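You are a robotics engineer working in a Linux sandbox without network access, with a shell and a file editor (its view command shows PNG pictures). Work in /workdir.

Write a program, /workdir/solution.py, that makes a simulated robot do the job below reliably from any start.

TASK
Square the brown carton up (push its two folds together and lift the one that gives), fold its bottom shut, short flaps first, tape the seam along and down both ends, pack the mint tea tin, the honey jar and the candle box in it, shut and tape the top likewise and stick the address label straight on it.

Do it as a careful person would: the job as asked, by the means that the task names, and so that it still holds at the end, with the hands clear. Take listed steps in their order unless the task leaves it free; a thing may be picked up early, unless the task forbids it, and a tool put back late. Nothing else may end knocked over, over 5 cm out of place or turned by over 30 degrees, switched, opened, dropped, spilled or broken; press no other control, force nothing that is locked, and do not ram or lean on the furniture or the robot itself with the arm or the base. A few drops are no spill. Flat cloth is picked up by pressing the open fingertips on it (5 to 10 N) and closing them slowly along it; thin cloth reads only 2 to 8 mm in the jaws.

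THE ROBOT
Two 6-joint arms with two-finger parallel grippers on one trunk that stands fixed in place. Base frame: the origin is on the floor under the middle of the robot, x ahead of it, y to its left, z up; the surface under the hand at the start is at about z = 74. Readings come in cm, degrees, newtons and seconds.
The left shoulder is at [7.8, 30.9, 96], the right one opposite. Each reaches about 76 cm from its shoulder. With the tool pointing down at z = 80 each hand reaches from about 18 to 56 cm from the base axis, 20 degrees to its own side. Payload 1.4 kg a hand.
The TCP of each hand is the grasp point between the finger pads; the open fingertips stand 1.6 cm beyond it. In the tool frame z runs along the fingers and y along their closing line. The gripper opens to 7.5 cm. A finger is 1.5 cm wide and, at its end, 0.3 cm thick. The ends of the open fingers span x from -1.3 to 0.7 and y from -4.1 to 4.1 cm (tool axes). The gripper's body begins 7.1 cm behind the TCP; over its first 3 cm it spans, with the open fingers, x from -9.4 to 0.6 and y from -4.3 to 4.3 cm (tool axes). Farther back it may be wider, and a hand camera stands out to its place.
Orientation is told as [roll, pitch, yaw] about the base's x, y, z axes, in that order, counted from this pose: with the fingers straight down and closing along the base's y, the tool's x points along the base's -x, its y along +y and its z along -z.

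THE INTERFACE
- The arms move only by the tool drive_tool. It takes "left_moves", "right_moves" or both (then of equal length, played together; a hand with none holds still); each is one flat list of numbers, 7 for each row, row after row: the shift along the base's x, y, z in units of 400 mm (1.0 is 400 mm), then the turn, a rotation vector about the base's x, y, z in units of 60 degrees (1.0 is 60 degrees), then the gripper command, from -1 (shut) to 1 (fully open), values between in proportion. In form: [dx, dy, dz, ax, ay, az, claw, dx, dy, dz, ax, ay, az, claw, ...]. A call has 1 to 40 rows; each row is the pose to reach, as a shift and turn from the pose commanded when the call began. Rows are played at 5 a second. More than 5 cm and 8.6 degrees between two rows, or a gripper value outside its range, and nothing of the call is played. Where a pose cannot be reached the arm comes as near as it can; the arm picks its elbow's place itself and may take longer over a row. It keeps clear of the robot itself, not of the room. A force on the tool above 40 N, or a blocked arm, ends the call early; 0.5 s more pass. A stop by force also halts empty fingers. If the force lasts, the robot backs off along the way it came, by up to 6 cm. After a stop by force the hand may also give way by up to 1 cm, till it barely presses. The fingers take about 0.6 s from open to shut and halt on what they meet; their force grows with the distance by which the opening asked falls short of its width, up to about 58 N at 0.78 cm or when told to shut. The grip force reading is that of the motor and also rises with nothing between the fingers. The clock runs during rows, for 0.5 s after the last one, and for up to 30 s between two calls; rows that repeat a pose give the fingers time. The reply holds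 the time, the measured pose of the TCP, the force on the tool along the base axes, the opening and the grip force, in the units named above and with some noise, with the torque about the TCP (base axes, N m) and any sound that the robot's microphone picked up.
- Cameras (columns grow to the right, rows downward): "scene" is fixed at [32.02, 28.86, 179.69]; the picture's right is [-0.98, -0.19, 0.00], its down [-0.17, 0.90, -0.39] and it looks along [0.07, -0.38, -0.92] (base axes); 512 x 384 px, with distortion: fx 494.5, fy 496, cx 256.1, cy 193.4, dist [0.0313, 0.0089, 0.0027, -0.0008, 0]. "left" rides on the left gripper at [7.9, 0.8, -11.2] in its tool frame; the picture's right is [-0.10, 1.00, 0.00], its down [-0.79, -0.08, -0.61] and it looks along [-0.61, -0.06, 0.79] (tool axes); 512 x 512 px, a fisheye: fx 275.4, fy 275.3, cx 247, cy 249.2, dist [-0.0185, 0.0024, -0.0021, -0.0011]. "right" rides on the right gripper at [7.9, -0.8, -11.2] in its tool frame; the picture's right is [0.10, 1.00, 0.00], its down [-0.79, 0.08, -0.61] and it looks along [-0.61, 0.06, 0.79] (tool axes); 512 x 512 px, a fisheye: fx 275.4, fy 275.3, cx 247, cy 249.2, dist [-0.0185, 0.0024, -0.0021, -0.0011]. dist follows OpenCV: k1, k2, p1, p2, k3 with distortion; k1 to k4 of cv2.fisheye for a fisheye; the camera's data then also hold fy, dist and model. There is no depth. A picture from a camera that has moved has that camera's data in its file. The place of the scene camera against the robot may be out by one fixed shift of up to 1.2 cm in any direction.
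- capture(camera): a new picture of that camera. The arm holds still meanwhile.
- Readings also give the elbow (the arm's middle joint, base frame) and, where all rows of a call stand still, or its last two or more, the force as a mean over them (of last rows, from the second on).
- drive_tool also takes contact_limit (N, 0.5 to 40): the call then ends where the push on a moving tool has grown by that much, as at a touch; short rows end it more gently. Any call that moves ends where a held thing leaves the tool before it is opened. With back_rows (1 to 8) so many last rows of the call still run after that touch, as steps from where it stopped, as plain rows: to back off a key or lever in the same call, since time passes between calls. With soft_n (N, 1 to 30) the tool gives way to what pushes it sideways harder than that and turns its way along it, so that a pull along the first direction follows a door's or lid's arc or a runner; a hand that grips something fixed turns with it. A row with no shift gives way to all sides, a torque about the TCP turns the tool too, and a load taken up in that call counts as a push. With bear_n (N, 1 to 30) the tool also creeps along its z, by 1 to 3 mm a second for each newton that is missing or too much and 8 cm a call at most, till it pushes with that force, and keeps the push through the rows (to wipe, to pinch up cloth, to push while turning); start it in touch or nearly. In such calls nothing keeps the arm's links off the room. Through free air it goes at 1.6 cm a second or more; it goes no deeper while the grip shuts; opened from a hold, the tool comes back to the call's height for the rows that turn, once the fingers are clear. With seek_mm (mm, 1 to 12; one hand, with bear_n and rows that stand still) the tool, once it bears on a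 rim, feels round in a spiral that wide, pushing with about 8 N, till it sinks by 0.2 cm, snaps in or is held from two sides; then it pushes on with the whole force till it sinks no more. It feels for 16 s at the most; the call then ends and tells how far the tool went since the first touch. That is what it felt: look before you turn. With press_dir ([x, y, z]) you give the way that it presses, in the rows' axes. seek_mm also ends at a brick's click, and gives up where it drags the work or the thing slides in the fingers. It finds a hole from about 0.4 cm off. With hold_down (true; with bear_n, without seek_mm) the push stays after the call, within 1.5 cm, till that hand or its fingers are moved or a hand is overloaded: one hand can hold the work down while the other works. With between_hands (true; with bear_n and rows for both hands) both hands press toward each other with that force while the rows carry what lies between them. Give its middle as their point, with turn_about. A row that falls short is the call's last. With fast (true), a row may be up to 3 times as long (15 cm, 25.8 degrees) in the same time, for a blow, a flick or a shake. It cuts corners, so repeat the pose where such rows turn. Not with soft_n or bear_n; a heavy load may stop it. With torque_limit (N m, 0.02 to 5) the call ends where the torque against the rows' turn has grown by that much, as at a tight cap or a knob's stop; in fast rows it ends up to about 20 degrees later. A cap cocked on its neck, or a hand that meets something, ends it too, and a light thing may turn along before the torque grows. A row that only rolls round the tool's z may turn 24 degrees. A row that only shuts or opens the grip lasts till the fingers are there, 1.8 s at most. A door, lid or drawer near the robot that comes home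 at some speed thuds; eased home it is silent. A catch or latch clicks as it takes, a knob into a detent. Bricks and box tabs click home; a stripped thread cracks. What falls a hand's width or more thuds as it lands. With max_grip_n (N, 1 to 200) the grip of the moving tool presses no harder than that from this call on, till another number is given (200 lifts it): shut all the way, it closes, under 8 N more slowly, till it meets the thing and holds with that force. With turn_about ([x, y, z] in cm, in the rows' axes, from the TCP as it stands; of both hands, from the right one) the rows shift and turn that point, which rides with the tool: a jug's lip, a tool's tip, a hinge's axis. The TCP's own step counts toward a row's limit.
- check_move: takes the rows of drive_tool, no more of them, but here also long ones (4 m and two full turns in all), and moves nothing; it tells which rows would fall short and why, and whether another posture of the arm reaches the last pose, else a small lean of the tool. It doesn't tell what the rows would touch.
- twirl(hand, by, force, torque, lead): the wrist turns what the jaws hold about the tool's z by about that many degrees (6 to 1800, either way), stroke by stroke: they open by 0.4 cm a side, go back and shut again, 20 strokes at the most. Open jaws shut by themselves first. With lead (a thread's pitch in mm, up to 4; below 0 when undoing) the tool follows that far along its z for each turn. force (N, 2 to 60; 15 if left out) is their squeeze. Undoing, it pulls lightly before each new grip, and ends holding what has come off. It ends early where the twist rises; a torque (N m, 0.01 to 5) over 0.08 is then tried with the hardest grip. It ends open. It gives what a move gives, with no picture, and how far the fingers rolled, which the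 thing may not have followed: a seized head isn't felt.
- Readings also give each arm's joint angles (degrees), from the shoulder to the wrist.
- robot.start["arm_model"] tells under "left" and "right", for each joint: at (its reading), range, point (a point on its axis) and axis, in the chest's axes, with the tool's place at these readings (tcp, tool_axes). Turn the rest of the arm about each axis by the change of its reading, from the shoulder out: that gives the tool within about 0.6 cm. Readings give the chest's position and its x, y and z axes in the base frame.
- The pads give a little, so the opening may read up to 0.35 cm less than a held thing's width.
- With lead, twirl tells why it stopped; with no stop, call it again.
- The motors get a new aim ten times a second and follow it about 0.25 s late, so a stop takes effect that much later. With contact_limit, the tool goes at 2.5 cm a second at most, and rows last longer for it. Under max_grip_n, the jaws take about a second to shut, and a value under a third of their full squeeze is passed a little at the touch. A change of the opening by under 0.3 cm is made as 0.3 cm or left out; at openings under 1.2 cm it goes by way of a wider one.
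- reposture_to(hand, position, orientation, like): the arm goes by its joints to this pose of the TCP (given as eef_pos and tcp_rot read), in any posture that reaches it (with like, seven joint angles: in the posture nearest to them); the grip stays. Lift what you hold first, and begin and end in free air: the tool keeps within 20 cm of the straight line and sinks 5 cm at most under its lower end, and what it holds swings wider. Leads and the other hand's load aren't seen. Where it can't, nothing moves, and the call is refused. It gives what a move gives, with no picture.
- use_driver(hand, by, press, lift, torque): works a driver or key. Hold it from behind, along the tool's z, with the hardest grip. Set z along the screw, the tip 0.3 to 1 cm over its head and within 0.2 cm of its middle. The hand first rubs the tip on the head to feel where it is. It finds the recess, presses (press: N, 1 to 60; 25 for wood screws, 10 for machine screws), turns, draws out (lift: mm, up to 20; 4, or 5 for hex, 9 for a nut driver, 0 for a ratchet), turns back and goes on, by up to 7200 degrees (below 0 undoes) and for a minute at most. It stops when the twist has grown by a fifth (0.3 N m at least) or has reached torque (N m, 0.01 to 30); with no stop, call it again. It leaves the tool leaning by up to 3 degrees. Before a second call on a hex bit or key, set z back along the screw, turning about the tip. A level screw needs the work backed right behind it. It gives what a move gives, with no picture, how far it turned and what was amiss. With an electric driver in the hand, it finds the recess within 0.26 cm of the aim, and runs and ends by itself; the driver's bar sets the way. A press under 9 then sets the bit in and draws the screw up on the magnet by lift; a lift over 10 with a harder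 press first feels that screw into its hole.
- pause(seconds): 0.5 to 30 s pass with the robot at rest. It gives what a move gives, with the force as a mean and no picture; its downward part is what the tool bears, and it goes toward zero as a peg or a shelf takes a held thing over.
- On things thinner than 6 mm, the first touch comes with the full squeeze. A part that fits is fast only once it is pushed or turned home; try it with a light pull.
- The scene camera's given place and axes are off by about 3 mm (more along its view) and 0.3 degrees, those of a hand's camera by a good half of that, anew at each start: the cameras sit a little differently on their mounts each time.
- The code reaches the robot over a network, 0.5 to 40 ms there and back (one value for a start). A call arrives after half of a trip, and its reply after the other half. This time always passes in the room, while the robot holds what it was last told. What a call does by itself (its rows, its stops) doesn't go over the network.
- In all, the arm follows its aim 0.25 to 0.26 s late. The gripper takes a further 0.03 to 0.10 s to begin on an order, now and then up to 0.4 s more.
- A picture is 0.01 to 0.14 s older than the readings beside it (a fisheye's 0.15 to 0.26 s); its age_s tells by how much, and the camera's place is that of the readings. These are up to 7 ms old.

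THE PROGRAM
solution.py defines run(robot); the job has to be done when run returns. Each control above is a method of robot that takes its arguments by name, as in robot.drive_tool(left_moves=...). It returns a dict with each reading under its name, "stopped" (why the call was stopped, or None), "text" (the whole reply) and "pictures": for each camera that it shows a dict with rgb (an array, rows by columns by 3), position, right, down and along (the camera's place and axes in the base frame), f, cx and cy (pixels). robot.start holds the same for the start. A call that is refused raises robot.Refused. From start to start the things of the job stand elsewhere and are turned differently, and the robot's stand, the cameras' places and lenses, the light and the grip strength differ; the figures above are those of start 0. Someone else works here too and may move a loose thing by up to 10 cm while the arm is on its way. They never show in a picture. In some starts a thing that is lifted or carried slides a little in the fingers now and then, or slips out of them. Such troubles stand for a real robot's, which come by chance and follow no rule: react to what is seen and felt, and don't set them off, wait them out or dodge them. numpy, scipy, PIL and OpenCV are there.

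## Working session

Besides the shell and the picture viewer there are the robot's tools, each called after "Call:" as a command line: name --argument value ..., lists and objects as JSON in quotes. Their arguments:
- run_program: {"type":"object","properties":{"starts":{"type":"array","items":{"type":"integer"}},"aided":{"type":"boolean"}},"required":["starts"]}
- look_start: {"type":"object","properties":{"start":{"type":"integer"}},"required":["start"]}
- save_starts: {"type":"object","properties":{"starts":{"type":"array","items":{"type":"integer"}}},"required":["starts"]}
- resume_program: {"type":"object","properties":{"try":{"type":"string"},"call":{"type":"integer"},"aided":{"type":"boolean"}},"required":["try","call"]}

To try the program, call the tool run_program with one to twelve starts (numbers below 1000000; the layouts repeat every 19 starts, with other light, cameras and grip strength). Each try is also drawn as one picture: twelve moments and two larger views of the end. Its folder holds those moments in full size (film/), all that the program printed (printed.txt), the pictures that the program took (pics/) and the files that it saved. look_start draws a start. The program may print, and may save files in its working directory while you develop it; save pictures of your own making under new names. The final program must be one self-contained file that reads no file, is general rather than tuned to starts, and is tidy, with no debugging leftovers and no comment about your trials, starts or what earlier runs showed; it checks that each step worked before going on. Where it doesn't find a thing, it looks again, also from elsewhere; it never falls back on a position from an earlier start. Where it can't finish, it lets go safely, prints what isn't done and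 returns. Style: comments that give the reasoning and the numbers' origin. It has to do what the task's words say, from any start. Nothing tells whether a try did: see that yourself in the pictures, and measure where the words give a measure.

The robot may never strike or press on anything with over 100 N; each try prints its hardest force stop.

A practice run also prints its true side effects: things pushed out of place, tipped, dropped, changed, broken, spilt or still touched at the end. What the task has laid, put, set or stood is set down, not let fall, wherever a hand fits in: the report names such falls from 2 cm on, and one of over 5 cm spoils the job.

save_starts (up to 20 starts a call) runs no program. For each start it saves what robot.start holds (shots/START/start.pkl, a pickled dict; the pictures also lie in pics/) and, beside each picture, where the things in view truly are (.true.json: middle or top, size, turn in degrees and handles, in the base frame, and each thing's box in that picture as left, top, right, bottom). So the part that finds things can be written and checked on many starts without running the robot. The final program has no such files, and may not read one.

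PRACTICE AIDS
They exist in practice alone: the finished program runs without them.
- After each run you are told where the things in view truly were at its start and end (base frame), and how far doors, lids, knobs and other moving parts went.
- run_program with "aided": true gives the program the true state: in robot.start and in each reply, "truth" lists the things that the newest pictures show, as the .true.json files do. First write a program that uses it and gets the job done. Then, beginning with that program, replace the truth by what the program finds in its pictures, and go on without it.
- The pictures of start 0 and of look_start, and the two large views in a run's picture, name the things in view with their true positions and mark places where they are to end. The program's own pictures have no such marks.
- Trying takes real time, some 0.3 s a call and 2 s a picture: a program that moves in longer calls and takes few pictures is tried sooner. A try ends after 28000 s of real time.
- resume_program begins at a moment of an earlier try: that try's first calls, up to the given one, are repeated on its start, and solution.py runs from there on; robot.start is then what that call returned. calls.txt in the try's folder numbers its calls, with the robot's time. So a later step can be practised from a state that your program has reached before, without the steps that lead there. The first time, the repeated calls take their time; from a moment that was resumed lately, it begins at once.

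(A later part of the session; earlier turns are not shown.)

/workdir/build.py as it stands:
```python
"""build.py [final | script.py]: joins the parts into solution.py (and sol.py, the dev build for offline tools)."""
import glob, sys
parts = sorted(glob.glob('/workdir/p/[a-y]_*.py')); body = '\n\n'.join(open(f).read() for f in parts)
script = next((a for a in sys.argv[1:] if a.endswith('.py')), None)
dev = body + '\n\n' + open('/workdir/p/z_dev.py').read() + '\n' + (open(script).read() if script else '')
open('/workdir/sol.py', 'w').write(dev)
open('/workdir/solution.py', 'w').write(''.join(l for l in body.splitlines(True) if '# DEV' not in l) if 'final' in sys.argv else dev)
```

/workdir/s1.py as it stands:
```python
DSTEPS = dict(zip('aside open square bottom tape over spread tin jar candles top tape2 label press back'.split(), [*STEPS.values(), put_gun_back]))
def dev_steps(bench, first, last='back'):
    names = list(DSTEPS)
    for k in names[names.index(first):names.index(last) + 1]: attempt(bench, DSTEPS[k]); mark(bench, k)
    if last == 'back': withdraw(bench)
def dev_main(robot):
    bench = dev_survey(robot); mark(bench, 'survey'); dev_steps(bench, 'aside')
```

```bash
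cd /workdir && cut -c1-170 runs/134_start3002/out.txt | sed -n '14,58p' | awk 'NR%2==0' | sed 's/rb=95 //; s/ft=-31 //; s/Bt=-32 //'
```

```text
[1033] l 31.3 -3.1 88.5 e -0.2 0.2 -0.3 F -1 2 2 | rt=-32 lt=-35 th=88 43.7 -17.3 79.0 y-57 t90
[1037] r 47.9 -37.0 88.5 e -0.0 0.0 -0.3 F -5 4 -1 | rt=-32 lt=-35 th=88 43.7 -17.3 79.0 y-57 t90
[1041] r 47.9 -37.0 88.5 e -0.1 0.1 -0.3 F 2 -2 -1 | rt=-32 lt=-35 th=88 43.7 -17.3 79.0 y-57 t90
[1045] l 32.0 -5.8 87.8 e 0.2 -0.2 0.4 F -2 4 1 | r 48.3 -34.5 87.8 e 0.2 -0.0 0.0 F 6 -5 -2 | rt=-32 lt=-35 th=88 43.7 -17.3 79.0 y-57 t90
[1049] l 32.8 -7.0 88.5 e 0.1 -0.1 0.1 F -4 5 0 | r 47.4 -33.3 88.5 e -0.1 0.1 0.0 F 7 -5 -1 | rt=-27 lt=-32 th=88 43.7 -17.3 79.0 y-57 t90
[1053] l 33.7 -8.2 88.8 e 0.4 -0.3 0.6 F -3 6 1 | r 46.6 -32.1 88.8 e -0.2 0.3 0.2 F 6 -6 -1 | rt=-10 lt=-14 th=88 43.7 -17.3 79.0 y-57 t90
[1057] l 34.4 -9.3 89.2 e -0.1 0.1 -0.3 F -4 6 1 | r 45.8 -31.0 89.2 e -0.0 0.1 0.0 F 8 -6 -0 | lt=-8 th=88 43.7 -17.3 79.0 y-57 t90
[1061] l 35.2 -10.4 89.3 e -0.2 0.2 -0.5 F -5 6 0 | r 45.0 -29.9 89.3 e 0.1 0.1 -0.1 F 7 -6 -0 | rt=13 lt=6 th=88 43.7 -17.3 79.0 y-57 t90
[1065] l 36.0 -11.5 89.1 e -0.0 0.1 -0.1 F -5 6 1 | r 44.2 -28.8 89.1 e 0.3 -0.2 -0.3 F -0 -1 -1 | rt=23 lt=23 th=88 43.7 -17.3 79.0 y-57 t90
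[1069] l 36.8 -12.5 88.6 e -0.1 0.2 -0.2 F -4 8 3 | r 43.4 -27.8 88.6 e 0.4 -0.3 -0.2 F -3 -0 1 | rt=35 lt=38 th=88 43.7 -17.3 79.0 y-57 t90
[1073] l 37.4 -13.4 87.7 e -0.2 0.2 -0.6 F -5 8 2 | r 42.8 -26.9 87.7 e 0.4 -0.1 -0.2 F 3 -3 1 | rt=49 lt=57 th=88 43.7 -17.3 79.0 y-57 t90
[1077] l 38.0 -14.2 86.7 e -0.2 0.1 -0.2 F -4 7 4 | r 42.3 -26.1 86.7 e 0.1 -0.1 0.1 F 7 -4 2 | rt=61 lt=68 th=88 43.7 -17.3 79.0 y-57 t90
[1081] l 38.3 -14.7 85.5 e -0.1 -0.1 0.1 F -5 6 3 | r 41.9 -25.6 85.5 e -0.1 0.1 0.1 F 7 -4 2 | rt=77 lt=78 th=88 43.7 -17.3 79.0 y-57 t90
[1085] l 38.5 -14.9 84.1 e 0.5 -0.3 0.5 F -3 4 3 | r 41.7 -25.4 84.1 e -0.2 0.0 0.0 F 6 -2 2 | rt=91 lt=88 th=88 43.7 -17.3 79.0 y-57 t90
[1089] l 38.5 -15.0 82.8 e 0.1 -0.0 0.1 F -2 3 4 | r 41.7 -25.3 82.8 e -0.9 0.3 -0.1 F 4 -0 1 | rt=104 lt=103 th=88 43.7 -17.3 79.0 y-57 t90
[1093] l 38.5 -15.0 82.8 e -0.2 0.2 -0.6 F -2 1 8 | r 41.9 -25.6 81.4 e 0.0 -0.1 0.1 F 4 0 2 | rt=118 lt=106 th=88 43.7 -17.3 79.0 y-57 t90
[1097] l 38.5 -15.0 82.8 e -0.1 0.2 -0.5 F 0 0 6 | r 42.2 -26.1 80.2 e -0.0 -0.0 -0.1 F 2 -0 2 | rt=132 lt=106 th=88 43.7 -17.3 79.0 y-57 t90
[1101] l 38.5 -15.0 82.8 e -0.1 0.4 -0.4 F 1 1 5 | r 42.7 -26.8 79.1 e 0.3 0.3 0.1 F 3 1 0 | rt=143 lt=106 th=88 43.7 -17.3 79.0 y-57 t90
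[1105] l 38.5 -15.0 82.8 e -0.1 0.3 -0.3 F -1 2 6 | r 43.4 -27.7 78.3 e -0.0 -0.1 0.0 F 3 1 0 | rt=158 lt=106 th=88 43.7 -17.3 79.0 y-57 t90
[1109] l 38.5 -15.0 82.8 e -0.3 0.3 -0.4 F -0 0 9 | rt=160 lt=106 th=88 43.7 -17.3 79.0 y-57 t90
[1114] r 41.8 -26.1 87.8 e 0.2 0.0 -0.2 F 0 0 -3 | lt=106 rt=98 th=88 43.7 -17.3 79.0 y-57 t90
  LOOK carton 37.7 -22.0 -57.7 skew 92 moved 0.2 0.0 -0.8 score 0.56 err 0.1 0.0 0.0 -0.7
```

Call:
resume_program --try "133_start3017" --call 989 --aided true

```text
start 3017: the program ran to its end; ended at 1246 s after 270 calls; force stops 0; side effects: none; picture: runs/135_start3017/film.png
truly, at the start (base frame, cm): brown carton middle [41.7, -20.1, 74.2], turned -90.0 degrees; mint tea tin middle [37.3, 1.5, 78.0], turned 86.0 degrees; brown carton inside top [37.5, -20.1, 81.8], turned -90.0 degrees; honey jar middle [37.8, 8.8, 77.8], turned 86.0 degrees; candle box middle [38.2, 16.2, 77.1], turned 176.0 degrees; address label middle [55.2, 7.8, 81.5], turned -115.0 degrees; brown carton left bottom flap middle [33.4, -16.7, 74.8], turned to 0.0 degrees (shut 90.0, open 0.0); brown carton front bottom flap middle [33.1, -20.2, 74.2], turned to 0.0 degrees (shut 90.0, open 0.0); gift tray middle [37.8, 8.8, 74.7], turned 86.0 degrees; brown carton left wall middle [41.7, -16.6, 74.8], turned to 2.0 degrees (shut 90.0, open 0.0); brown carton back bottom flap middle [33.1, -35.2, 75.1], turned to 0.0 degrees (shut 90.0, open 0.0); brown carton back wall middle [41.8, -35.1, 75.1], turned to 178.0 degrees (shut 90.0, open 0.0); brown carton left top flap middle [49.9, -16.6, 74.8], turned to 0.0 degrees (shut 90.0, open 0.0); brown carton front top flap middle [50.3, -20.1, 74.2], turned to 0.0 degrees (shut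 90.0, open 0.0); brown carton back top flap middle [50.4, -35.1, 75.1], turned to 0.0 degrees (shut 90.0, open 0.0); label feeder middle [57.5, 6.7, 77.7], turned -115.0 degrees
truly, at the end (base frame, cm): brown carton middle [41.7, -12.4, 79.0], turned -55.0 degrees; mint tea tin middle [34.5, -7.2, 78.1], turned -53.0 degrees; brown carton inside top [35.4, -16.8, 74.8], turned -55.0 degrees; candle box middle [33.5, -18.7, 76.8], turned -144.0 degrees; address label middle [55.2, 7.8, 81.5], turned -115.0 degrees; brown carton back top flap middle [32.0, -19.9, 86.1], turned to 53.3 degrees (shut 90.0, open 0.0); brown carton front top flap middle [39.2, -14.1, 86.1], turned to 52.5 degrees (shut 90.0, open 0.0); brown carton left top flap middle [31.5, -10.9, 83.5], turned to 88.7 degrees (shut 90.0, open 0.0); brown carton right top flap middle [39.7, -23.2, 82.9], turned to 98.4 degrees (shut 90.0, open 0.0); brown carton back wall middle [29.4, -21.7, 79.0], turned to 92.5 degrees (shut 90.0, open 0.0); brown carton right wall middle [41.9, -26.2, 79.0], turned to 87.5 degrees (shut 90.0, open 0.0); brown carton left wall middle [29.2, -7.8, 79.0], turned to 87.5 degrees (shut 90.0, open 0.0); brown carton right bottom flap middle [39.6, -23.2, 74.7], turned to 92.4 degrees (shut 90.0, open 0.0); brown carton left bottom flap middle [31.5, -10.9, 74.5], turned to 89.7 degrees (shut 90.0, open 0.0); gift tray middle [37.8, 8.8, 74.7], turned 86.0 degrees; brown carton front bottom flap middle [38.6, -14.6, 74.2], turned to 90.0 degrees (shut 90.0, open 0.0)
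truly, parts that move: brown carton left bottom flap turns from 90 (shut) to 0 (open) degrees: 0 at the start, 0 to 153.9 on the way, 89.7 at the end; brown carton front bottom flap turns from 90 (shut) to 0 (open) degrees: 0 at the start, -56.1 to 90.4 on the way, 90 at the end; brown carton left wall turns from 90 (shut) to 0 (open) degrees: 2 at the start, 2 to 135 on the way, 87.5 at the end; brown carton back bottom flap turns from 90 (shut) to 0 (open) degrees: 0 at the start, -49.8 to 90.5 on the way, 90 at the end; brown carton back wall turns from 90 (shut) to 0 (open) degrees: 178 at the start, 45 to 178 on the way, 92.5 at the end; brown carton left top flap turns from 90 (shut) to 0 (open) degrees: 0 at the start, -64 to 106.5 on the way, 88.7 at the end; brown carton front top flap turns from 90 (shut) to 0 (open) degrees: 0 at the start, -58 to 90.3 on the way, 52.5 at the end; brown carton back top flap turns from 90 (shut) to 0 (open) degrees: 0 at the start, -67.7 to 90.5 on the way, 53.3 at the end
wall 309 cpu 15
```

```bash
cd /workdir && grep -c UNREACH runs/135_start3017/out.txt; grep -E "RETRY|LOOK|FLAPS" runs/135_start3017/out.txt | cut -c1-120; python3 build.py s1.py; python3 st.py 133 | cut -c1-220
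```

```text
0
  LOOK carton 34.4 -15.1 -42.6 skew 91 moved 0.0 -0.0 -0.0 score 0.48 err 0.0 0.2 0.0 1.4
  LOOK carton 34.3 -15.3 -42.6 skew 91 moved -0.1 -0.2 -0.0 score 0.49 err -0.1 0.0 0.0 1.4
  LOOK carton 35.4 -16.9 -54.6 skew 91 moved -0.1 0.0 0.8 score 0.55 err 0.0 0.1 0.0 0.4
  LOOK carton 35.4 -16.7 -55.3 skew 93 moved 0.0 0.2 -0.7 score 0.58 err 0.1 0.3 0.0 -0.3
  FLAPS right 98 (0.81) | true rb=92 lt=106 ft=-31 Bt=-38 rt=98 th=88 41.7 -12.4 79.0 y-55 t90
  LOOK carton 35.7 -17.0 -54.6 skew 91 moved 0.2 -0.3 0.7 score 0.47 err 0.3 -0.0 0.0 0.4
  FLAPS near 52 (0.46) | true rb=92 Bt=53 ft=52 lt=89 rt=98 th=88 41.7 -12.4 79.0 y-55 t90
  FLAPS far 52 (0.70) | true rb=92 Bt=53 ft=52 lt=89 rt=98 th=88 41.7 -12.4 79.0 y-55 t90
lateral T-is: sight, right end, seam>0, seam -1..-6, seam<-8, left air, left press | true v min max on left | first press w | snaps at
133/3002   0.6   0.4   0.6   0.6   0.3   0.3   0.3 | 0.1 0.4 | 2.9 | (-16 0.2 9.6 L60)
133/3002   0.5   0.4   0.5   0.6   0.4   0.2  -0.2 | -0.3 -0.2 | 2.8 | (13 0.6 1.6 L123) (-13 -0.2 -0.0 L36) (-16 0.5 9.5 L61)
133/3003   0.1   0.1   0.1   0.0  -0.2  -0.3  -0.5 | -0.6 -0.3 | 2.8 | (-13 0.5 -0.6 L54)
133/3003   0.6   0.6   0.2   0.1  -0.5  -0.1   0.1 | -0.0 0.1 | 2.8 | (13 1.2 1.8 L124) (-13 -0.0 -0.3 L35) (-16 -0.2 9.2 L60)
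133/3004   0.3   0.4   0.5   0.5   0.0   0.2   0.4 | 0.2 0.5 | 3.4 | (-13 0.5 -0.6 L55)
133/3004   0.2   0.5   0.4   0.4   0.1   0.5   0.8 | 0.4 0.9 | 2.8 | (13 0.9 1.9 L123) (-13 0.7 -0.2 L35) (-13 1.7 -0.8 L55)
133/3012   0.5   0.7   0.8   0.8   0.2   0.5   0.7 | 0.6 0.8 | 2.7 | (-16 0.5 8.8 L60)
133/3012   0.6   0.5   0.3   0.1  -0.2   0.0   0.3 | -0.2 0.4 | 2.6 | (13 0.7 0.5 L125) (-13 0.4 -0.2 L36) (-13 0.8 -0.8 L55)
133/3016   0.1  -0.1   0.2   0.3   0.2   0.3   0.4 | 0.1 0.4 | 3.1 | (-16 0.1 9.8 L60)
133/3016   0.3   0.1   0.2   0.3  -0.0  -0.4  -0.8 | -0.9 -0.4 | 2.4 | (13 0.5 0.8 L125) (-13 -0.8 -0.4 L37) (-16 -0.1 9.6 L60)
133/3017   0.1  -0.0   0.1   0.2   0.1   0.3   0.4 | 0.3 0.5 | 2.8 | (-13 0.8 -0.5 L55)
133/3017   0.2   0.3   0.2   0.1  -0.1   0.2   0.3 | 0.1 0.5 | 2.5 | (13 0.4 0.6 L123) (-13 0.5 -0.5 L36) (-13 1.5 -0.8 L55)
133/3018   0.1   0.1   0.2   0.2   0.2   0.3   0.6 | 0.2 0.6 | 3.0 | (-13 0.7 -0.6 L54)
133/3018   0.4   0.3   0.4   0.4   0.3   0.3   0.3 | 0.1 0.3 | 3.0 | (13 0.7 1.5 L123) (-13 0.1 0.1 L36) (-13 1.2 -0.8 L55)
```

View /workdir/runs/133_start3018/film.png

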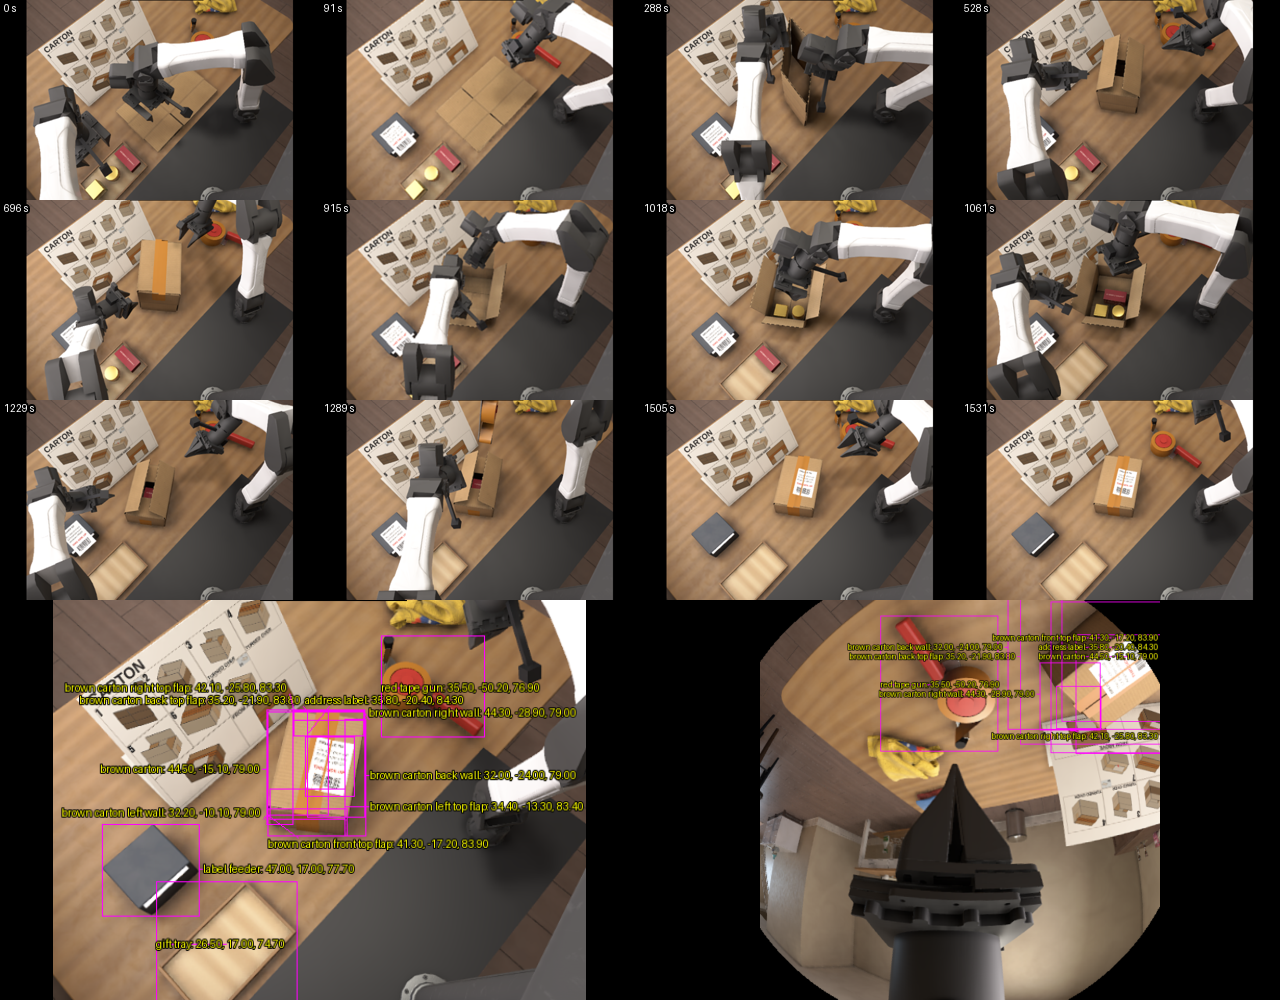

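Call:
run_program --starts '[3020,3039,3025,3027,3029,3032,3033,3038]' --aided true

```text
start 3020: the program ran to its end; ended at 2330 s after 2350 calls; force stops 0; side effects: none; picture: runs/136_start3020/film.png
truly, at the start (base frame, cm): brown carton middle [40.7, -8.1, 74.2], turned -85.0 degrees; mint tea tin middle [31.5, 24.4, 78.0], turned -90.0 degrees; brown carton inside top [36.5, -8.5, 81.8], turned -85.0 degrees; honey jar middle [31.5, 17.0, 77.8], turned -90.0 degrees; candle box middle [31.5, 9.6, 77.1], turned 0.0 degrees; address label middle [49.4, 17.0, 81.5], turned -90.0 degrees; brown carton front bottom flap middle [32.1, -8.8, 74.2], turned to 0.0 degrees (shut 90.0, open 0.0); brown carton back bottom flap middle [33.3, -23.8, 75.1], turned to 0.0 degrees (shut 90.0, open 0.0); brown carton left bottom flap middle [32.2, -5.3, 74.8], turned to 0.0 degrees (shut 90.0, open 0.0); brown carton back wall middle [41.9, -23.1, 75.1], turned to 178.0 degrees (shut 90.0, open 0.0); brown carton left wall middle [40.4, -4.6, 74.8], turned to 2.0 degrees (shut 90.0, open 0.0); brown carton front top flap middle [49.3, -7.5, 74.2], turned to 0.0 degrees (shut 90.0, open 0.0); brown carton left top flap middle [48.7, -4.0, 74.8], turned to 0.0 degrees (shut 90.0, open 0.0); brown carton back top flap middle [50.5, -22.4, 75.1], turned to 0.0 degrees (shut 90.0, open 0.0); gift tray middle [31.5, 17.0, 74.7], turned -90.0 degrees; leaflet middle [69.0, -15.0, 87.3], turned -90.0 degrees
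truly, at the end (base frame, cm): brown carton middle [47.4, -16.4, 79.0], turned -57.0 degrees; address label middle [49.4, 17.0, 81.5], turned -90.0 degrees; brown carton back top flap middle [38.0, -23.1, 83.8], turned to 90.2 degrees (shut 90.0, open 0.0); brown carton back wall middle [34.8, -25.2, 79.0], turned to 91.8 degrees (shut 90.0, open 0.0); brown carton right top flap middle [45.0, -27.0, 83.1], turned to 95.0 degrees (shut 90.0, open 0.0); brown carton right wall middle [47.2, -30.2, 79.0], turned to 88.2 degrees (shut 90.0, open 0.0); red tape gun middle [40.8, -57.4, 76.9], turned 16.0 degrees; brown carton front top flap middle [44.2, -18.5, 83.8], turned to 90.3 degrees (shut 90.0, open 0.0); brown carton left top flap middle [37.2, -14.6, 83.4], turned to 90.0 degrees (shut 90.0, open 0.0); brown carton left wall middle [35.0, -11.4, 79.0], turned to 88.2 degrees (shut 90.0, open 0.0); gift tray middle [31.5, 17.0, 74.7], turned -90.0 degrees; brown carton left bottom flap middle [37.2, -14.6, 74.5], turned to 89.7 degrees (shut 90.0, open 0.0)
truly, parts that move: brown carton front bottom flap turns from 90 (shut) to 0 (open) degrees: 0 at the start, -51.4 to 90.4 on the way, 90 at the end; brown carton back bottom flap turns from 90 (shut) to 0 (open) degrees: 0 at the start, -53.3 to 90.4 on the way, 90 at the end; brown carton left bottom flap turns from 90 (shut) to 0 (open) degrees: 0 at the start, 0 to 151.1 on the way, 89.7 at the end; brown carton back wall turns from 90 (shut) to 0 (open) degrees: 178 at the start, 45 to 178 on the way, 91.8 at the end; brown carton left wall turns from 90 (shut) to 0 (open) degrees: 2 at the start, 2 to 135 on the way, 88.2 at the end; brown carton front top flap turns from 90 (shut) to 0 (open) degrees: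 0 at the start, -57.4 to 90.3 on the way, 90.3 at the end; brown carton left top flap turns from 90 (shut) to 0 (open) degrees: 0 at the start, -55.8 to 104.7 on the way, 90 at the end; brown carton back top flap turns from 90 (shut) to 0 (open) degrees: 0 at the start, -54 to 90.3 on the way, 90.2 at the end
EXC
wall 3599 cpu 136

start 3039: the program ran to its end; ended at 2139 s after 2164 calls; force stops 0; side effects: none; picture: runs/136_start3039/film.png
truly, at the start (base frame, cm): brown carton middle [40.7, -8.1, 74.2], turned -85.0 degrees; mint tea tin middle [31.5, 24.4, 78.0], turned -90.0 degrees; brown carton inside top [36.5, -8.5, 81.8], turned -85.0 degrees; honey jar middle [31.5, 17.0, 77.8], turned -90.0 degrees; candle box middle [31.5, 9.6, 77.1], turned 0.0 degrees; address label middle [49.4, 17.0, 81.5], turned -90.0 degrees; gift tray middle [31.5, 17.0, 74.7], turned -90.0 degrees; brown carton front bottom flap middle [32.1, -8.8, 74.2], turned to 0.0 degrees (shut 90.0, open 0.0); brown carton back bottom flap middle [33.3, -23.8, 75.1], turned to 0.0 degrees (shut 90.0, open 0.0); brown carton left bottom flap middle [32.2, -5.3, 74.8], turned to 0.0 degrees (shut 90.0, open 0.0); label feeder middle [52.0, 17.0, 77.7], turned -90.0 degrees; brown carton back wall middle [41.9, -23.1, 75.1], turned to 178.0 degrees (shut 90.0, open 0.0); brown carton left wall middle [40.4, -4.6, 74.8], turned to 2.0 degrees (shut 90.0, open 0.0); brown carton front top flap middle [49.3, -7.5, 74.2], turned to 0.0 degrees (shut 90.0, open 0.0); brown carton left top flap middle [48.7, -4.0, 74.8], turned to 0.0 degrees (shut 90.0, open 0.0); brown carton back top flap middle [50.5, -22.4, 75.1], turned to 0.0 degrees (shut 90.0, open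 0.0)
truly, at the end (base frame, cm): brown carton middle [47.4, -16.5, 79.0], turned -58.0 degrees; address label middle [38.2, -22.0, 84.1], turned -149.0 degrees; brown carton back top flap middle [37.8, -22.9, 83.8], turned to 90.1 degrees (shut 90.0, open 0.0); brown carton right top flap middle [44.9, -27.0, 83.0], turned to 96.0 degrees (shut 90.0, open 0.0); brown carton back wall middle [34.6, -24.9, 79.0], turned to 91.3 degrees (shut 90.0, open 0.0); red tape gun middle [40.1, -49.7, 76.9], turned 1.0 degrees; brown carton right wall middle [46.9, -30.2, 79.0], turned to 88.7 degrees (shut 90.0, open 0.0); brown carton front top flap middle [44.2, -18.6, 83.8], turned to 89.4 degrees (shut 90.0, open 0.0); brown carton left top flap middle [37.2, -14.5, 83.4], turned to 89.8 degrees (shut 90.0, open 0.0); brown carton left wall middle [35.1, -11.3, 79.0], turned to 88.7 degrees (shut 90.0, open 0.0); gift tray middle [31.5, 17.0, 74.7], turned -90.0 degrees
truly, parts that move: brown carton front bottom flap turns from 90 (shut) to 0 (open) degrees: 0 at the start, -45.9 to 90.4 on the way, 90 at the end; brown carton back bottom flap turns from 90 (shut) to 0 (open) degrees: 0 at the start, -58.3 to 90.4 on the way, 90 at the end; brown carton left bottom flap turns from 90 (shut) to 0 (open) degrees: 0 at the start, -0.4 to 150.1 on the way, 89.7 at the end; brown carton back wall turns from 90 (shut) to 0 (open) degrees: 178 at the start, 45 to 178 on the way, 91.3 at the end; brown carton left wall turns from 90 (shut) to 0 (open) degrees: 2 at the start, 2 to 135 on the way, 88.7 at the end; brown carton front top flap turns from 90 (shut) to 0 (open) degrees: 0 at the start, -64.6 to 89.4 on the way, 89.4 at the end; brown carton left top flap turns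 from 90 (shut) to 0 (open) degrees: 0 at the start, -60.6 to 105.1 on the way, 89.8 at the end; brown carton back top flap turns from 90 (shut) to 0 (open) degrees: 0 at the start, -55 to 90.3 on the way, 90.1 at the end
wall 3090 cpu 139

start 3025: the program ran to its end; ended at 1657 s after 1711 calls; force stops 0; side effects: none; picture: runs/136_start3025/film.png
truly, at the start (base frame, cm): brown carton middle [39.3, -21.0, 74.2], turned -99.0 degrees; mint tea tin middle [34.9, 15.4, 78.0], turned -81.0 degrees; brown carton inside top [35.1, -20.4, 81.8], turned -99.0 degrees; honey jar middle [36.0, 8.1, 77.8], turned -81.0 degrees; candle box middle [37.1, 0.8, 77.1], turned 9.0 degrees; address label middle [54.2, 9.6, 81.5], turned -85.0 degrees; brown carton left bottom flap middle [31.7, -16.2, 74.8], turned to 0.0 degrees (shut 90.0, open 0.0); brown carton left wall middle [39.8, -17.6, 74.8], turned to 2.0 degrees (shut 90.0, open 0.0); brown carton front bottom flap middle [30.7, -19.6, 74.2], turned to 0.0 degrees (shut 90.0, open 0.0); brown carton left top flap middle [48.0, -18.9, 74.8], turned to 0.0 degrees (shut 90.0, open 0.0); brown carton front top flap middle [47.8, -22.4, 74.2], turned to 0.0 degrees (shut 90.0, open 0.0); brown carton back bottom flap middle [28.4, -34.4, 75.1], turned to 0.0 degrees (shut 90.0, open 0.0); brown carton back wall middle [36.9, -35.8, 75.1], turned to 178.0 degrees (shut 90.0, open 0.0); brown carton back top flap middle [45.4, -37.2, 75.1], turned to 0.0 degrees (shut 90.0, open 0.0); gift tray middle [36.0, 8.1, 74.7], turned -81.0 degrees; label feeder middle [56.8, 9.8, 77.7], turned -85.0 degrees
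truly, at the end (base frame, cm): brown carton middle [45.3, -14.7, 79.0], turned -56.0 degrees; address label middle [36.1, -21.2, 84.0], turned -146.0 degrees; brown carton back top flap middle [36.1, -21.8, 83.8], turned to 90.2 degrees (shut 90.0, open 0.0); brown carton right top flap middle [43.1, -25.5, 82.9], turned to 97.8 degrees (shut 90.0, open 0.0); brown carton back wall middle [32.9, -23.9, 79.0], turned to 92.5 degrees (shut 90.0, open 0.0); brown carton right wall middle [45.4, -28.6, 79.0], turned to 87.5 degrees (shut 90.0, open 0.0); red tape gun middle [45.1, -59.4, 76.9], turned 11.0 degrees; brown carton front top flap middle [42.1, -16.9, 83.8], turned to 89.9 degrees (shut 90.0, open 0.0); brown carton left top flap middle [35.1, -13.1, 83.4], turned to 89.9 degrees (shut 90.0, open 0.0); brown carton back bottom flap middle [36.1, -21.8, 74.2], turned to 90.0 degrees (shut 90.0, open 0.0); brown carton left wall middle [32.8, -10.1, 79.0], turned to 87.5 degrees (shut 90.0, open 0.0); brown carton front bottom flap middle [42.1, -16.9, 74.2], turned to 90.0 degrees (shut 90.0, open 0.0)
truly, parts that move: brown carton left bottom flap turns from 90 (shut) to 0 (open) degrees: 0 at the start, 0 to 156.4 on the way, 89.7 at the end; brown carton left wall turns from 90 (shut) to 0 (open) degrees: 2 at the start, 2 to 135 on the way, 87.5 at the end; brown carton front bottom flap turns from 90 (shut) to 0 (open) degrees: 0 at the start, -51.4 to 90.5 on the way, 90 at the end; brown carton left top flap turns from 90 (shut) to 0 (open) degrees: 0 at the start, -59.7 to 103.4 on the way, 89.9 at the end; brown carton front top flap turns from 90 (shut) to 0 (open) degrees: 0 at the start, -54.2 to 90.3 on the way, 89.9 at the end; brown carton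 back bottom flap turns from 90 (shut) to 0 (open) degrees: 0 at the start, -55.1 to 90 on the way, 90 at the end; brown carton back wall turns from 90 (shut) to 0 (open) degrees: 178 at the start, 45 to 178 on the way, 92.5 at the end; brown carton back top flap turns from 90 (shut) to 0 (open) degrees: 0 at the start, -61.1 to 90.5 on the way, 90.2 at the end
wall 2374 cpu 119

start 3027: the program ran to its end; ended at 1602 s after 1614 calls; force stops 0; side effects: none; picture: runs/136_start3027/film.png
truly, at the start (base frame, cm): mint tea tin middle [35.4, 23.8, 78.0], turned -97.0 degrees; brown carton inside top [45.4, -23.2, 81.8], turned -91.0 degrees; honey jar middle [34.5, 16.4, 77.8], turned -97.0 degrees; candle box middle [33.5, 9.1, 77.1], turned -7.0 degrees; address label middle [48.7, 3.5, 81.5], turned -83.0 degrees; brown carton left bottom flap middle [41.4, -19.6, 74.8], turned to 0.0 degrees (shut 90.0, open 0.0); brown carton front bottom flap middle [40.9, -23.1, 74.2], turned to 0.0 degrees (shut 90.0, open 0.0); brown carton left wall middle [49.6, -19.7, 74.8], turned to 2.0 degrees (shut 90.0, open 0.0); gift tray middle [34.5, 16.4, 74.7], turned -97.0 degrees; brown carton back bottom flap middle [40.7, -38.1, 75.1], turned to 0.0 degrees (shut 90.0, open 0.0); brown carton back wall middle [49.3, -38.2, 75.1], turned to 178.0 degrees (shut 90.0, open 0.0); brown carton left top flap middle [57.9, -19.9, 74.8], turned to 0.0 degrees (shut 90.0, open 0.0); label feeder middle [51.3, 3.8, 77.7], turned -83.0 degrees; brown carton front top flap middle [58.2, -23.4, 74.2], turned to 0.0 degrees (shut 90.0, open 0.0); brown carton back top flap middle [57.9, -38.4, 75.1], turned to 0.0 degrees (shut 90.0, open 0.0)
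truly, at the end (base frame, cm): brown carton middle [44.6, -14.7, 79.0], turned -55.0 degrees; address label middle [35.7, -21.0, 84.0], turned -146.0 degrees; brown carton back top flap middle [35.0, -21.1, 83.8], turned to 90.2 degrees (shut 90.0, open 0.0); brown carton right top flap middle [42.6, -25.0, 82.9], turned to 97.4 degrees (shut 90.0, open 0.0); brown carton back wall middle [31.9, -23.3, 79.0], turned to 88.4 degrees (shut 90.0, open 0.0); brown carton right wall middle [44.7, -28.1, 79.0], turned to 91.6 degrees (shut 90.0, open 0.0); red tape gun middle [43.1, -62.5, 76.9], turned 6.0 degrees; brown carton front top flap middle [41.5, -16.9, 83.8], turned to 90.0 degrees (shut 90.0, open 0.0); brown carton back bottom flap middle [35.0, -21.1, 74.2], turned to 90.0 degrees (shut 90.0, open 0.0); gift tray middle [34.5, 16.4, 74.7], turned -97.0 degrees; brown carton left wall middle [31.8, -9.9, 79.0], turned to 91.6 degrees (shut 90.0, open 0.0)
truly, parts that move: brown carton left bottom flap turns from 90 (shut) to 0 (open) degrees: 0 at the start, 0 to 157.2 on the way, 89.7 at the end; brown carton front bottom flap turns from 90 (shut) to 0 (open) degrees: 0 at the start, -53.6 to 90.6 on the way, 90 at the end; brown carton left wall turns from 90 (shut) to 0 (open) degrees: 2 at the start, 2 to 135 on the way, 91.6 at the end; brown carton back bottom flap turns from 90 (shut) to 0 (open) degrees: 0 at the start, -52.4 to 90.5 on the way, 90 at the end; brown carton back wall turns from 90 (shut) to 0 (open) degrees: 178 at the start, 45 to 178 on the way, 88.4 at the end; brown carton left top flap turns from 90 (shut) to 0 (open) degrees: 0 at the start, -57.1 to 104.5 on the way, 89.9 at the end; brown carton front top flap turns from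 90 (shut) to 0 (open) degrees: 0 at the start, -67.4 to 90.1 on the way, 90 at the end; brown carton back top flap turns from 90 (shut) to 0 (open) degrees: 0 at the start, -68 to 90.8 on the way, 90.2 at the end
wall 2295 cpu 111

start 3029: the program ran to its end; ended at 1697 s after 1731 calls; force stops 0; side effects: none; picture: runs/136_start3029/film.png
truly, at the start (base frame, cm): mint tea tin middle [26.8, 19.5, 78.0], turned -85.0 degrees; brown carton inside top [30.8, -17.6, 81.8], turned -119.0 degrees; honey jar middle [27.4, 12.1, 77.8], turned -85.0 degrees; candle box middle [28.1, 4.8, 77.1], turned 5.0 degrees; address label middle [43.6, 6.5, 81.5], turned -94.0 degrees; brown carton front top flap middle [42.0, -23.9, 74.2], turned to 0.0 degrees (shut 90.0, open 0.0); brown carton left wall middle [36.2, -16.6, 74.8], turned to 2.0 degrees (shut 90.0, open 0.0); brown carton left top flap middle [43.4, -20.7, 74.8], turned to 0.0 degrees (shut 90.0, open 0.0); brown carton back wall middle [27.1, -32.8, 75.1], turned to 178.0 degrees (shut 90.0, open 0.0); gift tray middle [27.4, 12.1, 74.7], turned -85.0 degrees; brown carton back top flap middle [34.6, -37.0, 75.1], turned to 0.0 degrees (shut 90.0, open 0.0); brown carton front bottom flap middle [26.9, -15.5, 74.2], turned to 0.0 degrees (shut 90.0, open 0.0); brown carton left bottom flap middle [29.0, -12.6, 74.8], turned to 0.0 degrees (shut 90.0, open 0.0); brown carton back bottom flap middle [19.6, -28.5, 75.1], turned to 0.0 degrees (shut 90.0, open 0.0); label feeder middle [46.2, 6.4, 77.7], turned -94.0 degrees; red tape gun middle [31.8, -55.0, 76.9], turned 7.0 degrees
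truly, at the end (base frame, cm): brown carton middle [44.7, -15.4, 79.0], turned -58.0 degrees; address label middle [36.3, -20.0, 84.2], turned -148.0 degrees; red tape gun middle [32.0, -55.2, 76.9], turned 7.0 degrees; brown carton back top flap middle [35.2, -22.0, 83.8], turned to 90.1 degrees (shut 90.0, open 0.0); brown carton right top flap middle [42.1, -26.0, 83.1], turned to 95.3 degrees (shut 90.0, open 0.0); brown carton back wall middle [32.0, -24.0, 79.0], turned to 92.5 degrees (shut 90.0, open 0.0); brown carton right wall middle [44.2, -29.2, 79.0], turned to 87.5 degrees (shut 90.0, open 0.0); brown carton front top flap middle [41.4, -17.4, 83.9], turned to 89.2 degrees (shut 90.0, open 0.0); brown carton left top flap middle [34.6, -13.3, 83.4], turned to 89.8 degrees (shut 90.0, open 0.0); brown carton left wall middle [32.4, -10.2, 79.0], turned to 87.5 degrees (shut 90.0, open 0.0)
truly, parts that move: brown carton front top flap turns from 90 (shut) to 0 (open) degrees: 0 at the start, -58.5 to 89.2 on the way, 89.2 at the end; brown carton left wall turns from 90 (shut) to 0 (open) degrees: 2 at the start, 2 to 135 on the way, 87.5 at the end; brown carton left top flap turns from 90 (shut) to 0 (open) degrees: 0 at the start, -61.5 to 104.9 on the way, 89.8 at the end; brown carton back wall turns from 90 (shut) to 0 (open) degrees: 178 at the start, 45 to 178 on the way, 92.5 at the end; brown carton back top flap turns from 90 (shut) to 0 (open) degrees: 0 at the start, -69.4 to 90.5 on the way, 90.1 at the end; brown carton front bottom flap turns from 90 (shut) to 0 (open) degrees: 0 at the start, -53.2 to 90.4 on the way, 90 at the end; brown carton left bottom flap turns from 90 (shut) to 0 (open) degrees: 0 at the start, 0 to 156.6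 on the way, 89.7 at the end; brown carton back bottom flap turns from 90 (shut) to 0 (open) degrees: 0 at the start, -52.4 to 90.5 on the way, 90 at the end
wall 2485 cpu 116

start 3032: the program ran to its end; ended at 1527 s after 1495 calls; force stops 0; side effects: none; picture: runs/136_start3032/film.png
truly, at the start (base frame, cm): brown carton middle [33.3, -10.8, 74.2], turned -102.0 degrees; mint tea tin middle [26.4, 31.3, 78.0], turned -98.0 degrees; brown carton inside top [29.2, -9.9, 81.8], turned -102.0 degrees; honey jar middle [25.4, 24.0, 77.8], turned -98.0 degrees; candle box middle [24.5, 16.6, 77.1], turned -8.0 degrees; address label middle [41.7, 19.3, 81.5], turned -65.0 degrees; label feeder middle [44.1, 20.4, 77.7], turned -65.0 degrees; brown carton left wall middle [34.1, -7.4, 74.8], turned to 2.0 degrees (shut 90.0, open 0.0); brown carton left bottom flap middle [26.0, -5.7, 74.8], turned to 0.0 degrees (shut 90.0, open 0.0); brown carton front bottom flap middle [24.9, -9.0, 74.2], turned to 0.0 degrees (shut 90.0, open 0.0); brown carton left top flap middle [42.1, -9.1, 74.8], turned to 0.0 degrees (shut 90.0, open 0.0); gift tray middle [25.4, 24.0, 74.7], turned -98.0 degrees; brown carton front top flap middle [41.8, -12.6, 74.2], turned to 0.0 degrees (shut 90.0, open 0.0); brown carton back wall middle [30.2, -25.5, 75.1], turned to 178.0 degrees (shut 90.0, open 0.0); brown carton back bottom flap middle [21.8, -23.7, 75.1], turned to 0.0 degrees (shut 90.0, open 0.0); brown carton back top flap middle [38.6, -27.3, 75.1], turned to 0.0 degrees (shut 90.0, open 0.0)
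truly, at the end (base frame, cm): brown carton middle [45.3, -15.9, 79.0], turned -58.0 degrees; address label middle [36.5, -21.4, 84.1], turned -149.0 degrees; red tape gun middle [35.1, -48.3, 76.9], turned 17.0 degrees; brown carton back top flap middle [35.9, -22.6, 83.8], turned to 90.1 degrees (shut 90.0, open 0.0); brown carton right top flap middle [42.8, -26.6, 83.0], turned to 97.0 degrees (shut 90.0, open 0.0); brown carton back wall middle [32.7, -24.7, 79.0], turned to 92.5 degrees (shut 90.0, open 0.0); brown carton right wall middle [45.0, -29.8, 79.0], turned to 87.5 degrees (shut 90.0, open 0.0); gift tray middle [25.5, 24.0, 74.7], turned -98.0 degrees; brown carton front top flap middle [42.1, -18.0, 83.8], turned to 89.5 degrees (shut 90.0, open 0.0); brown carton left top flap middle [35.2, -14.0, 83.4], turned to 89.8 degrees (shut 90.0, open 0.0); brown carton back bottom flap middle [35.9, -22.6, 74.2], turned to 90.0 degrees (shut 90.0, open 0.0); label feeder middle [44.1, 20.4, 77.7], turned -65.0 degrees; brown carton left wall middle [33.0, -10.9, 79.0], turned to 87.5 degrees (shut 90.0, open 0.0); brown carton front bottom flap middle [42.1, -18.0, 74.2], turned to 90.0 degrees (shut 90.0, open 0.0); yellow t-shirt middle [51.7, -68.7, 76.3], its own corners (two of the hem, then the upper outer ends) [[53.7, -77.5, 74.2], [59.6, -70.5, 75.5], [60.5, -63.1, 75.1], [41.6, -72.1, 74.1]], the middle of its top edge [55.0, -57.9, 75.4], 24% lying open
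truly, parts that move: brown carton left wall turns from 90 (shut) to 0 (open) degrees: 2 at the start, 2 to 135 on the way, 87.5 at the end; brown carton left bottom flap turns from 90 (shut) to 0 (open) degrees: 0 at the start, -9 to 158.9 on the way, 89.7 at the end; brown carton front bottom flap turns from 90 (shut) to 0 (open) degrees: 0 at the start, -47.9 to 90.5 on the way, 90 at the end; brown carton left top flap turns from 90 (shut) to 0 (open) degrees: 0 at the start, -61.5 to 105.1 on the way, 89.8 at the end; brown carton front top flap turns from 90 (shut) to 0 (open) degrees: 0 at the start, -70.3 to 90.3 on the way, 89.5 at the end; brown carton back wall turns from 90 (shut) to 0 (open) degrees: 178 at the start, 45 to 178 on the way, 92.5 at the end; brown carton back bottom flap turns from 90 (shut) to 0 (open) degrees: 0 at the start, -57.8 to 90.5 on the way, 90 at the end; brown carton back top flap turns from 90 (shut) to 0 (open) degrees: 0 at the start, -63.2 to 90.5 on the way, 90.1 at the end
wall 2233 cpu 105

start 3033: the program ran to its end; ended at 1691 s after 1749 calls; force stops 0; side effects: none; picture: runs/136_start3033/film.png
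truly, at the start (base frame, cm): brown carton middle [35.8, -4.8, 74.2], turned -92.0 degrees; mint tea tin middle [32.3, 28.3, 78.0], turned -75.0 degrees; brown carton inside top [31.6, -4.6, 81.8], turned -92.0 degrees; honey jar middle [34.3, 21.2, 77.8], turned -75.0 degrees; candle box middle [36.2, 14.1, 77.1], turned 15.0 degrees; address label middle [49.5, 25.7, 81.5], turned -84.0 degrees; brown carton left bottom flap middle [27.7, -1.0, 74.8], turned to 0.0 degrees (shut 90.0, open 0.0); gift tray middle [34.3, 21.2, 74.7], turned -75.0 degrees; brown carton front bottom flap middle [27.1, -4.4, 74.2], turned to 0.0 degrees (shut 90.0, open 0.0); brown carton left wall middle [35.9, -1.3, 74.8], turned to 2.0 degrees (shut 90.0, open 0.0); brown carton back bottom flap middle [26.6, -19.4, 75.1], turned to 0.0 degrees (shut 90.0, open 0.0); label feeder middle [52.1, 26.0, 77.7], turned -84.0 degrees; brown carton left top flap middle [44.1, -1.6, 74.8], turned to 0.0 degrees (shut 90.0, open 0.0); brown carton front top flap middle [44.4, -5.1, 74.2], turned to 0.0 degrees (shut 90.0, open 0.0); brown carton back wall middle [35.2, -19.8, 75.1], turned to 178.0 degrees (shut 90.0, open 0.0); brown carton right bottom flap middle [26.8, -23.0, 74.4], turned to -0.0 degrees (shut 90.0, open 0.0)
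truly, at the end (base frame, cm): brown carton middle [44.5, -14.9, 79.0], turned -57.0 degrees; address label middle [36.4, -19.1, 84.2], turned -147.0 degrees; red tape gun middle [38.8, -43.5, 76.9], turned 22.0 degrees; brown carton back top flap middle [35.2, -21.7, 83.8], turned to 90.1 degrees (shut 90.0, open 0.0); brown carton right top flap middle [42.1, -25.6, 83.0], turned to 95.6 degrees (shut 90.0, open 0.0); brown carton back wall middle [31.9, -23.8, 79.0], turned to 92.5 degrees (shut 90.0, open 0.0); brown carton right wall middle [44.3, -28.7, 79.0], turned to 87.5 degrees (shut 90.0, open 0.0); brown carton front top flap middle [41.3, -17.0, 83.8], turned to 89.8 degrees (shut 90.0, open 0.0); gift tray middle [34.3, 21.2, 74.7], turned -75.0 degrees; label feeder middle [52.1, 26.0, 77.7], turned -84.0 degrees
truly, parts that move: brown carton left bottom flap turns from 90 (shut) to 0 (open) degrees: 0 at the start, 0 to 155.5 on the way, 89.7 at the end; brown carton front bottom flap turns from 90 (shut) to 0 (open) degrees: 0 at the start, -52.5 to 90.5 on the way, 90 at the end; brown carton left wall turns from 90 (shut) to 0 (open) degrees: 2 at the start, 2 to 135 on the way, 87.5 at the end; brown carton back bottom flap turns from 90 (shut) to 0 (open) degrees: 0 at the start, -53 to 90.6 on the way, 90 at the end; brown carton left top flap turns from 90 (shut) to 0 (open) degrees: 0 at the start, -56.4 to 104.5 on the way, 89.8 at the end; brown carton front top flap turns from 90 (shut) to 0 (open) degrees: 0 at the start, -60.9 to 89.8 on the way, 89.8 at the end; brown carton back wall turns from 90 (shut) to 0 (open) degrees: 178 at the start, 45 to 178 on the way, 92.5 at the end; brown carton right bottom flap turns from 90 (shut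) to 0 (open) degrees: -0 at the start, -2.8 to 162.7 on the way, 95.5 at the end
wall 2422 cpu 116

start 3038: the program ran to its end; ended at 864 s after 728 calls; force stops 0; side effects: none; picture: runs/136_start3038/film.png
truly, at the start (base frame, cm): brown carton middle [49.4, -17.7, 74.2], turned -72.0 degrees; mint tea tin middle [50.4, 8.8, 78.0], turned 177.0 degrees; brown carton inside top [45.4, -19.1, 81.8], turned -72.0 degrees; honey jar middle [43.0, 9.2, 77.8], turned 177.0 degrees; candle box middle [35.6, 9.6, 77.1], turned -93.0 degrees; address label middle [61.5, 13.9, 81.5], turned -84.0 degrees; brown carton left bottom flap middle [40.5, -17.0, 74.8], turned to 0.0 degrees (shut 90.0, open 0.0); brown carton front bottom flap middle [41.2, -20.5, 74.2], turned to 0.0 degrees (shut 90.0, open 0.0); brown carton left wall middle [48.3, -14.4, 74.8], turned to 2.0 degrees (shut 90.0, open 0.0); brown carton back bottom flap middle [46.0, -34.7, 75.1], turned to 0.0 degrees (shut 90.0, open 0.0); brown carton back wall middle [54.2, -32.0, 75.1], turned to 178.0 degrees (shut 90.0, open 0.0); brown carton left top flap middle [56.1, -11.8, 74.8], turned to 0.0 degrees (shut 90.0, open 0.0); brown carton front top flap middle [57.6, -15.0, 74.2], turned to 0.0 degrees (shut 90.0, open 0.0); brown carton back top flap middle [62.3, -29.2, 75.1], turned to 0.0 degrees (shut 90.0, open 0.0); red tape gun middle [49.1, -50.7, 76.9], turned -1.0 degrees; gift tray middle [43.0, 9.2, 74.7], turned 177.0 degrees
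truly, at the end (base frame, cm): brown carton middle [35.8, -26.8, 86.4], turned -45.0 degrees; mint tea tin middle [50.4, 8.8, 78.0], turned 177.0 degrees; brown carton inside top [41.2, -21.4, 90.6], turned -45.0 degrees; honey jar middle [43.0, 9.2, 77.8], turned 177.0 degrees; candle box middle [35.6, 9.6, 77.1], turned -93.0 degrees; address label middle [61.5, 13.9, 81.5], turned -84.0 degrees; brown carton front bottom flap middle [35.0, -27.6, 94.9], turned to -17.5 degrees (shut 90.0, open 0.0); brown carton right bottom flap middle [46.8, -26.7, 90.1], turned to 100.9 degrees (shut 90.0, open 0.0); brown carton right wall middle [49.4, -29.5, 86.4], turned to 87.4 degrees (shut 90.0, open 0.0); brown carton left bottom flap middle [36.1, -16.5, 90.5], turned to 94.2 degrees (shut 90.0, open 0.0); brown carton front top flap middle [35.8, -26.8, 77.8], turned to 0.3 degrees (shut 90.0, open 0.0); brown carton left wall middle [33.5, -13.7, 86.4], turned to 87.4 degrees (shut 90.0, open 0.0); brown carton back bottom flap middle [47.9, -15.6, 94.9], turned to -17.0 degrees (shut 90.0, open 0.0); brown carton right top flap middle [49.3, -29.5, 78.2], turned to 0.5 degrees (shut 90.0, open 0.0); red tape gun middle [48.8, -58.9, 76.9], turned 26.0 degrees; brown carton back wall middle [47.1, -16.4, 86.4], turned to 92.6 degrees (shut 90.0, open 0.0)
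truly, parts that move: brown carton left bottom flap turns from 90 (shut) to 0 (open) degrees: 0 at the start, -2.8 to 153.1 on the way, 94.2 at the end; brown carton front bottom flap turns from 90 (shut) to 0 (open) degrees: 0 at the start, -55.7 to 0.1 on the way, -17.5 at the end; brown carton left wall turns from 90 (shut) to 0 (open) degrees: 2 at the start, 2 to 135 on the way, 87.4 at the end; brown carton back bottom flap turns from 90 (shut) to 0 (open) degrees: 0 at the start, -49.6 to 1.4 on the way, -17 at the end; brown carton back wall turns from 90 (shut) to 0 (open) degrees: 178 at the start, 45 to 178 on the way, 92.6 at the end; brown carton left top flap turns from 90 (shut) to 0 (open) degrees: 0 at the start, -0.5 to 0 on the way, -0.5 at the end; brown carton front top flap turns from 90 (shut) to 0 (open) degrees: 0 at the start, 0 to 2.8 on the way, 0.3 at the end; brown carton back top flap turns from 90 (shut) to 0 (open) degrees: 0 at the start, 0 to 2.2 on the way, 0.8 at the end
EXC
wall 911 cpu 77
```

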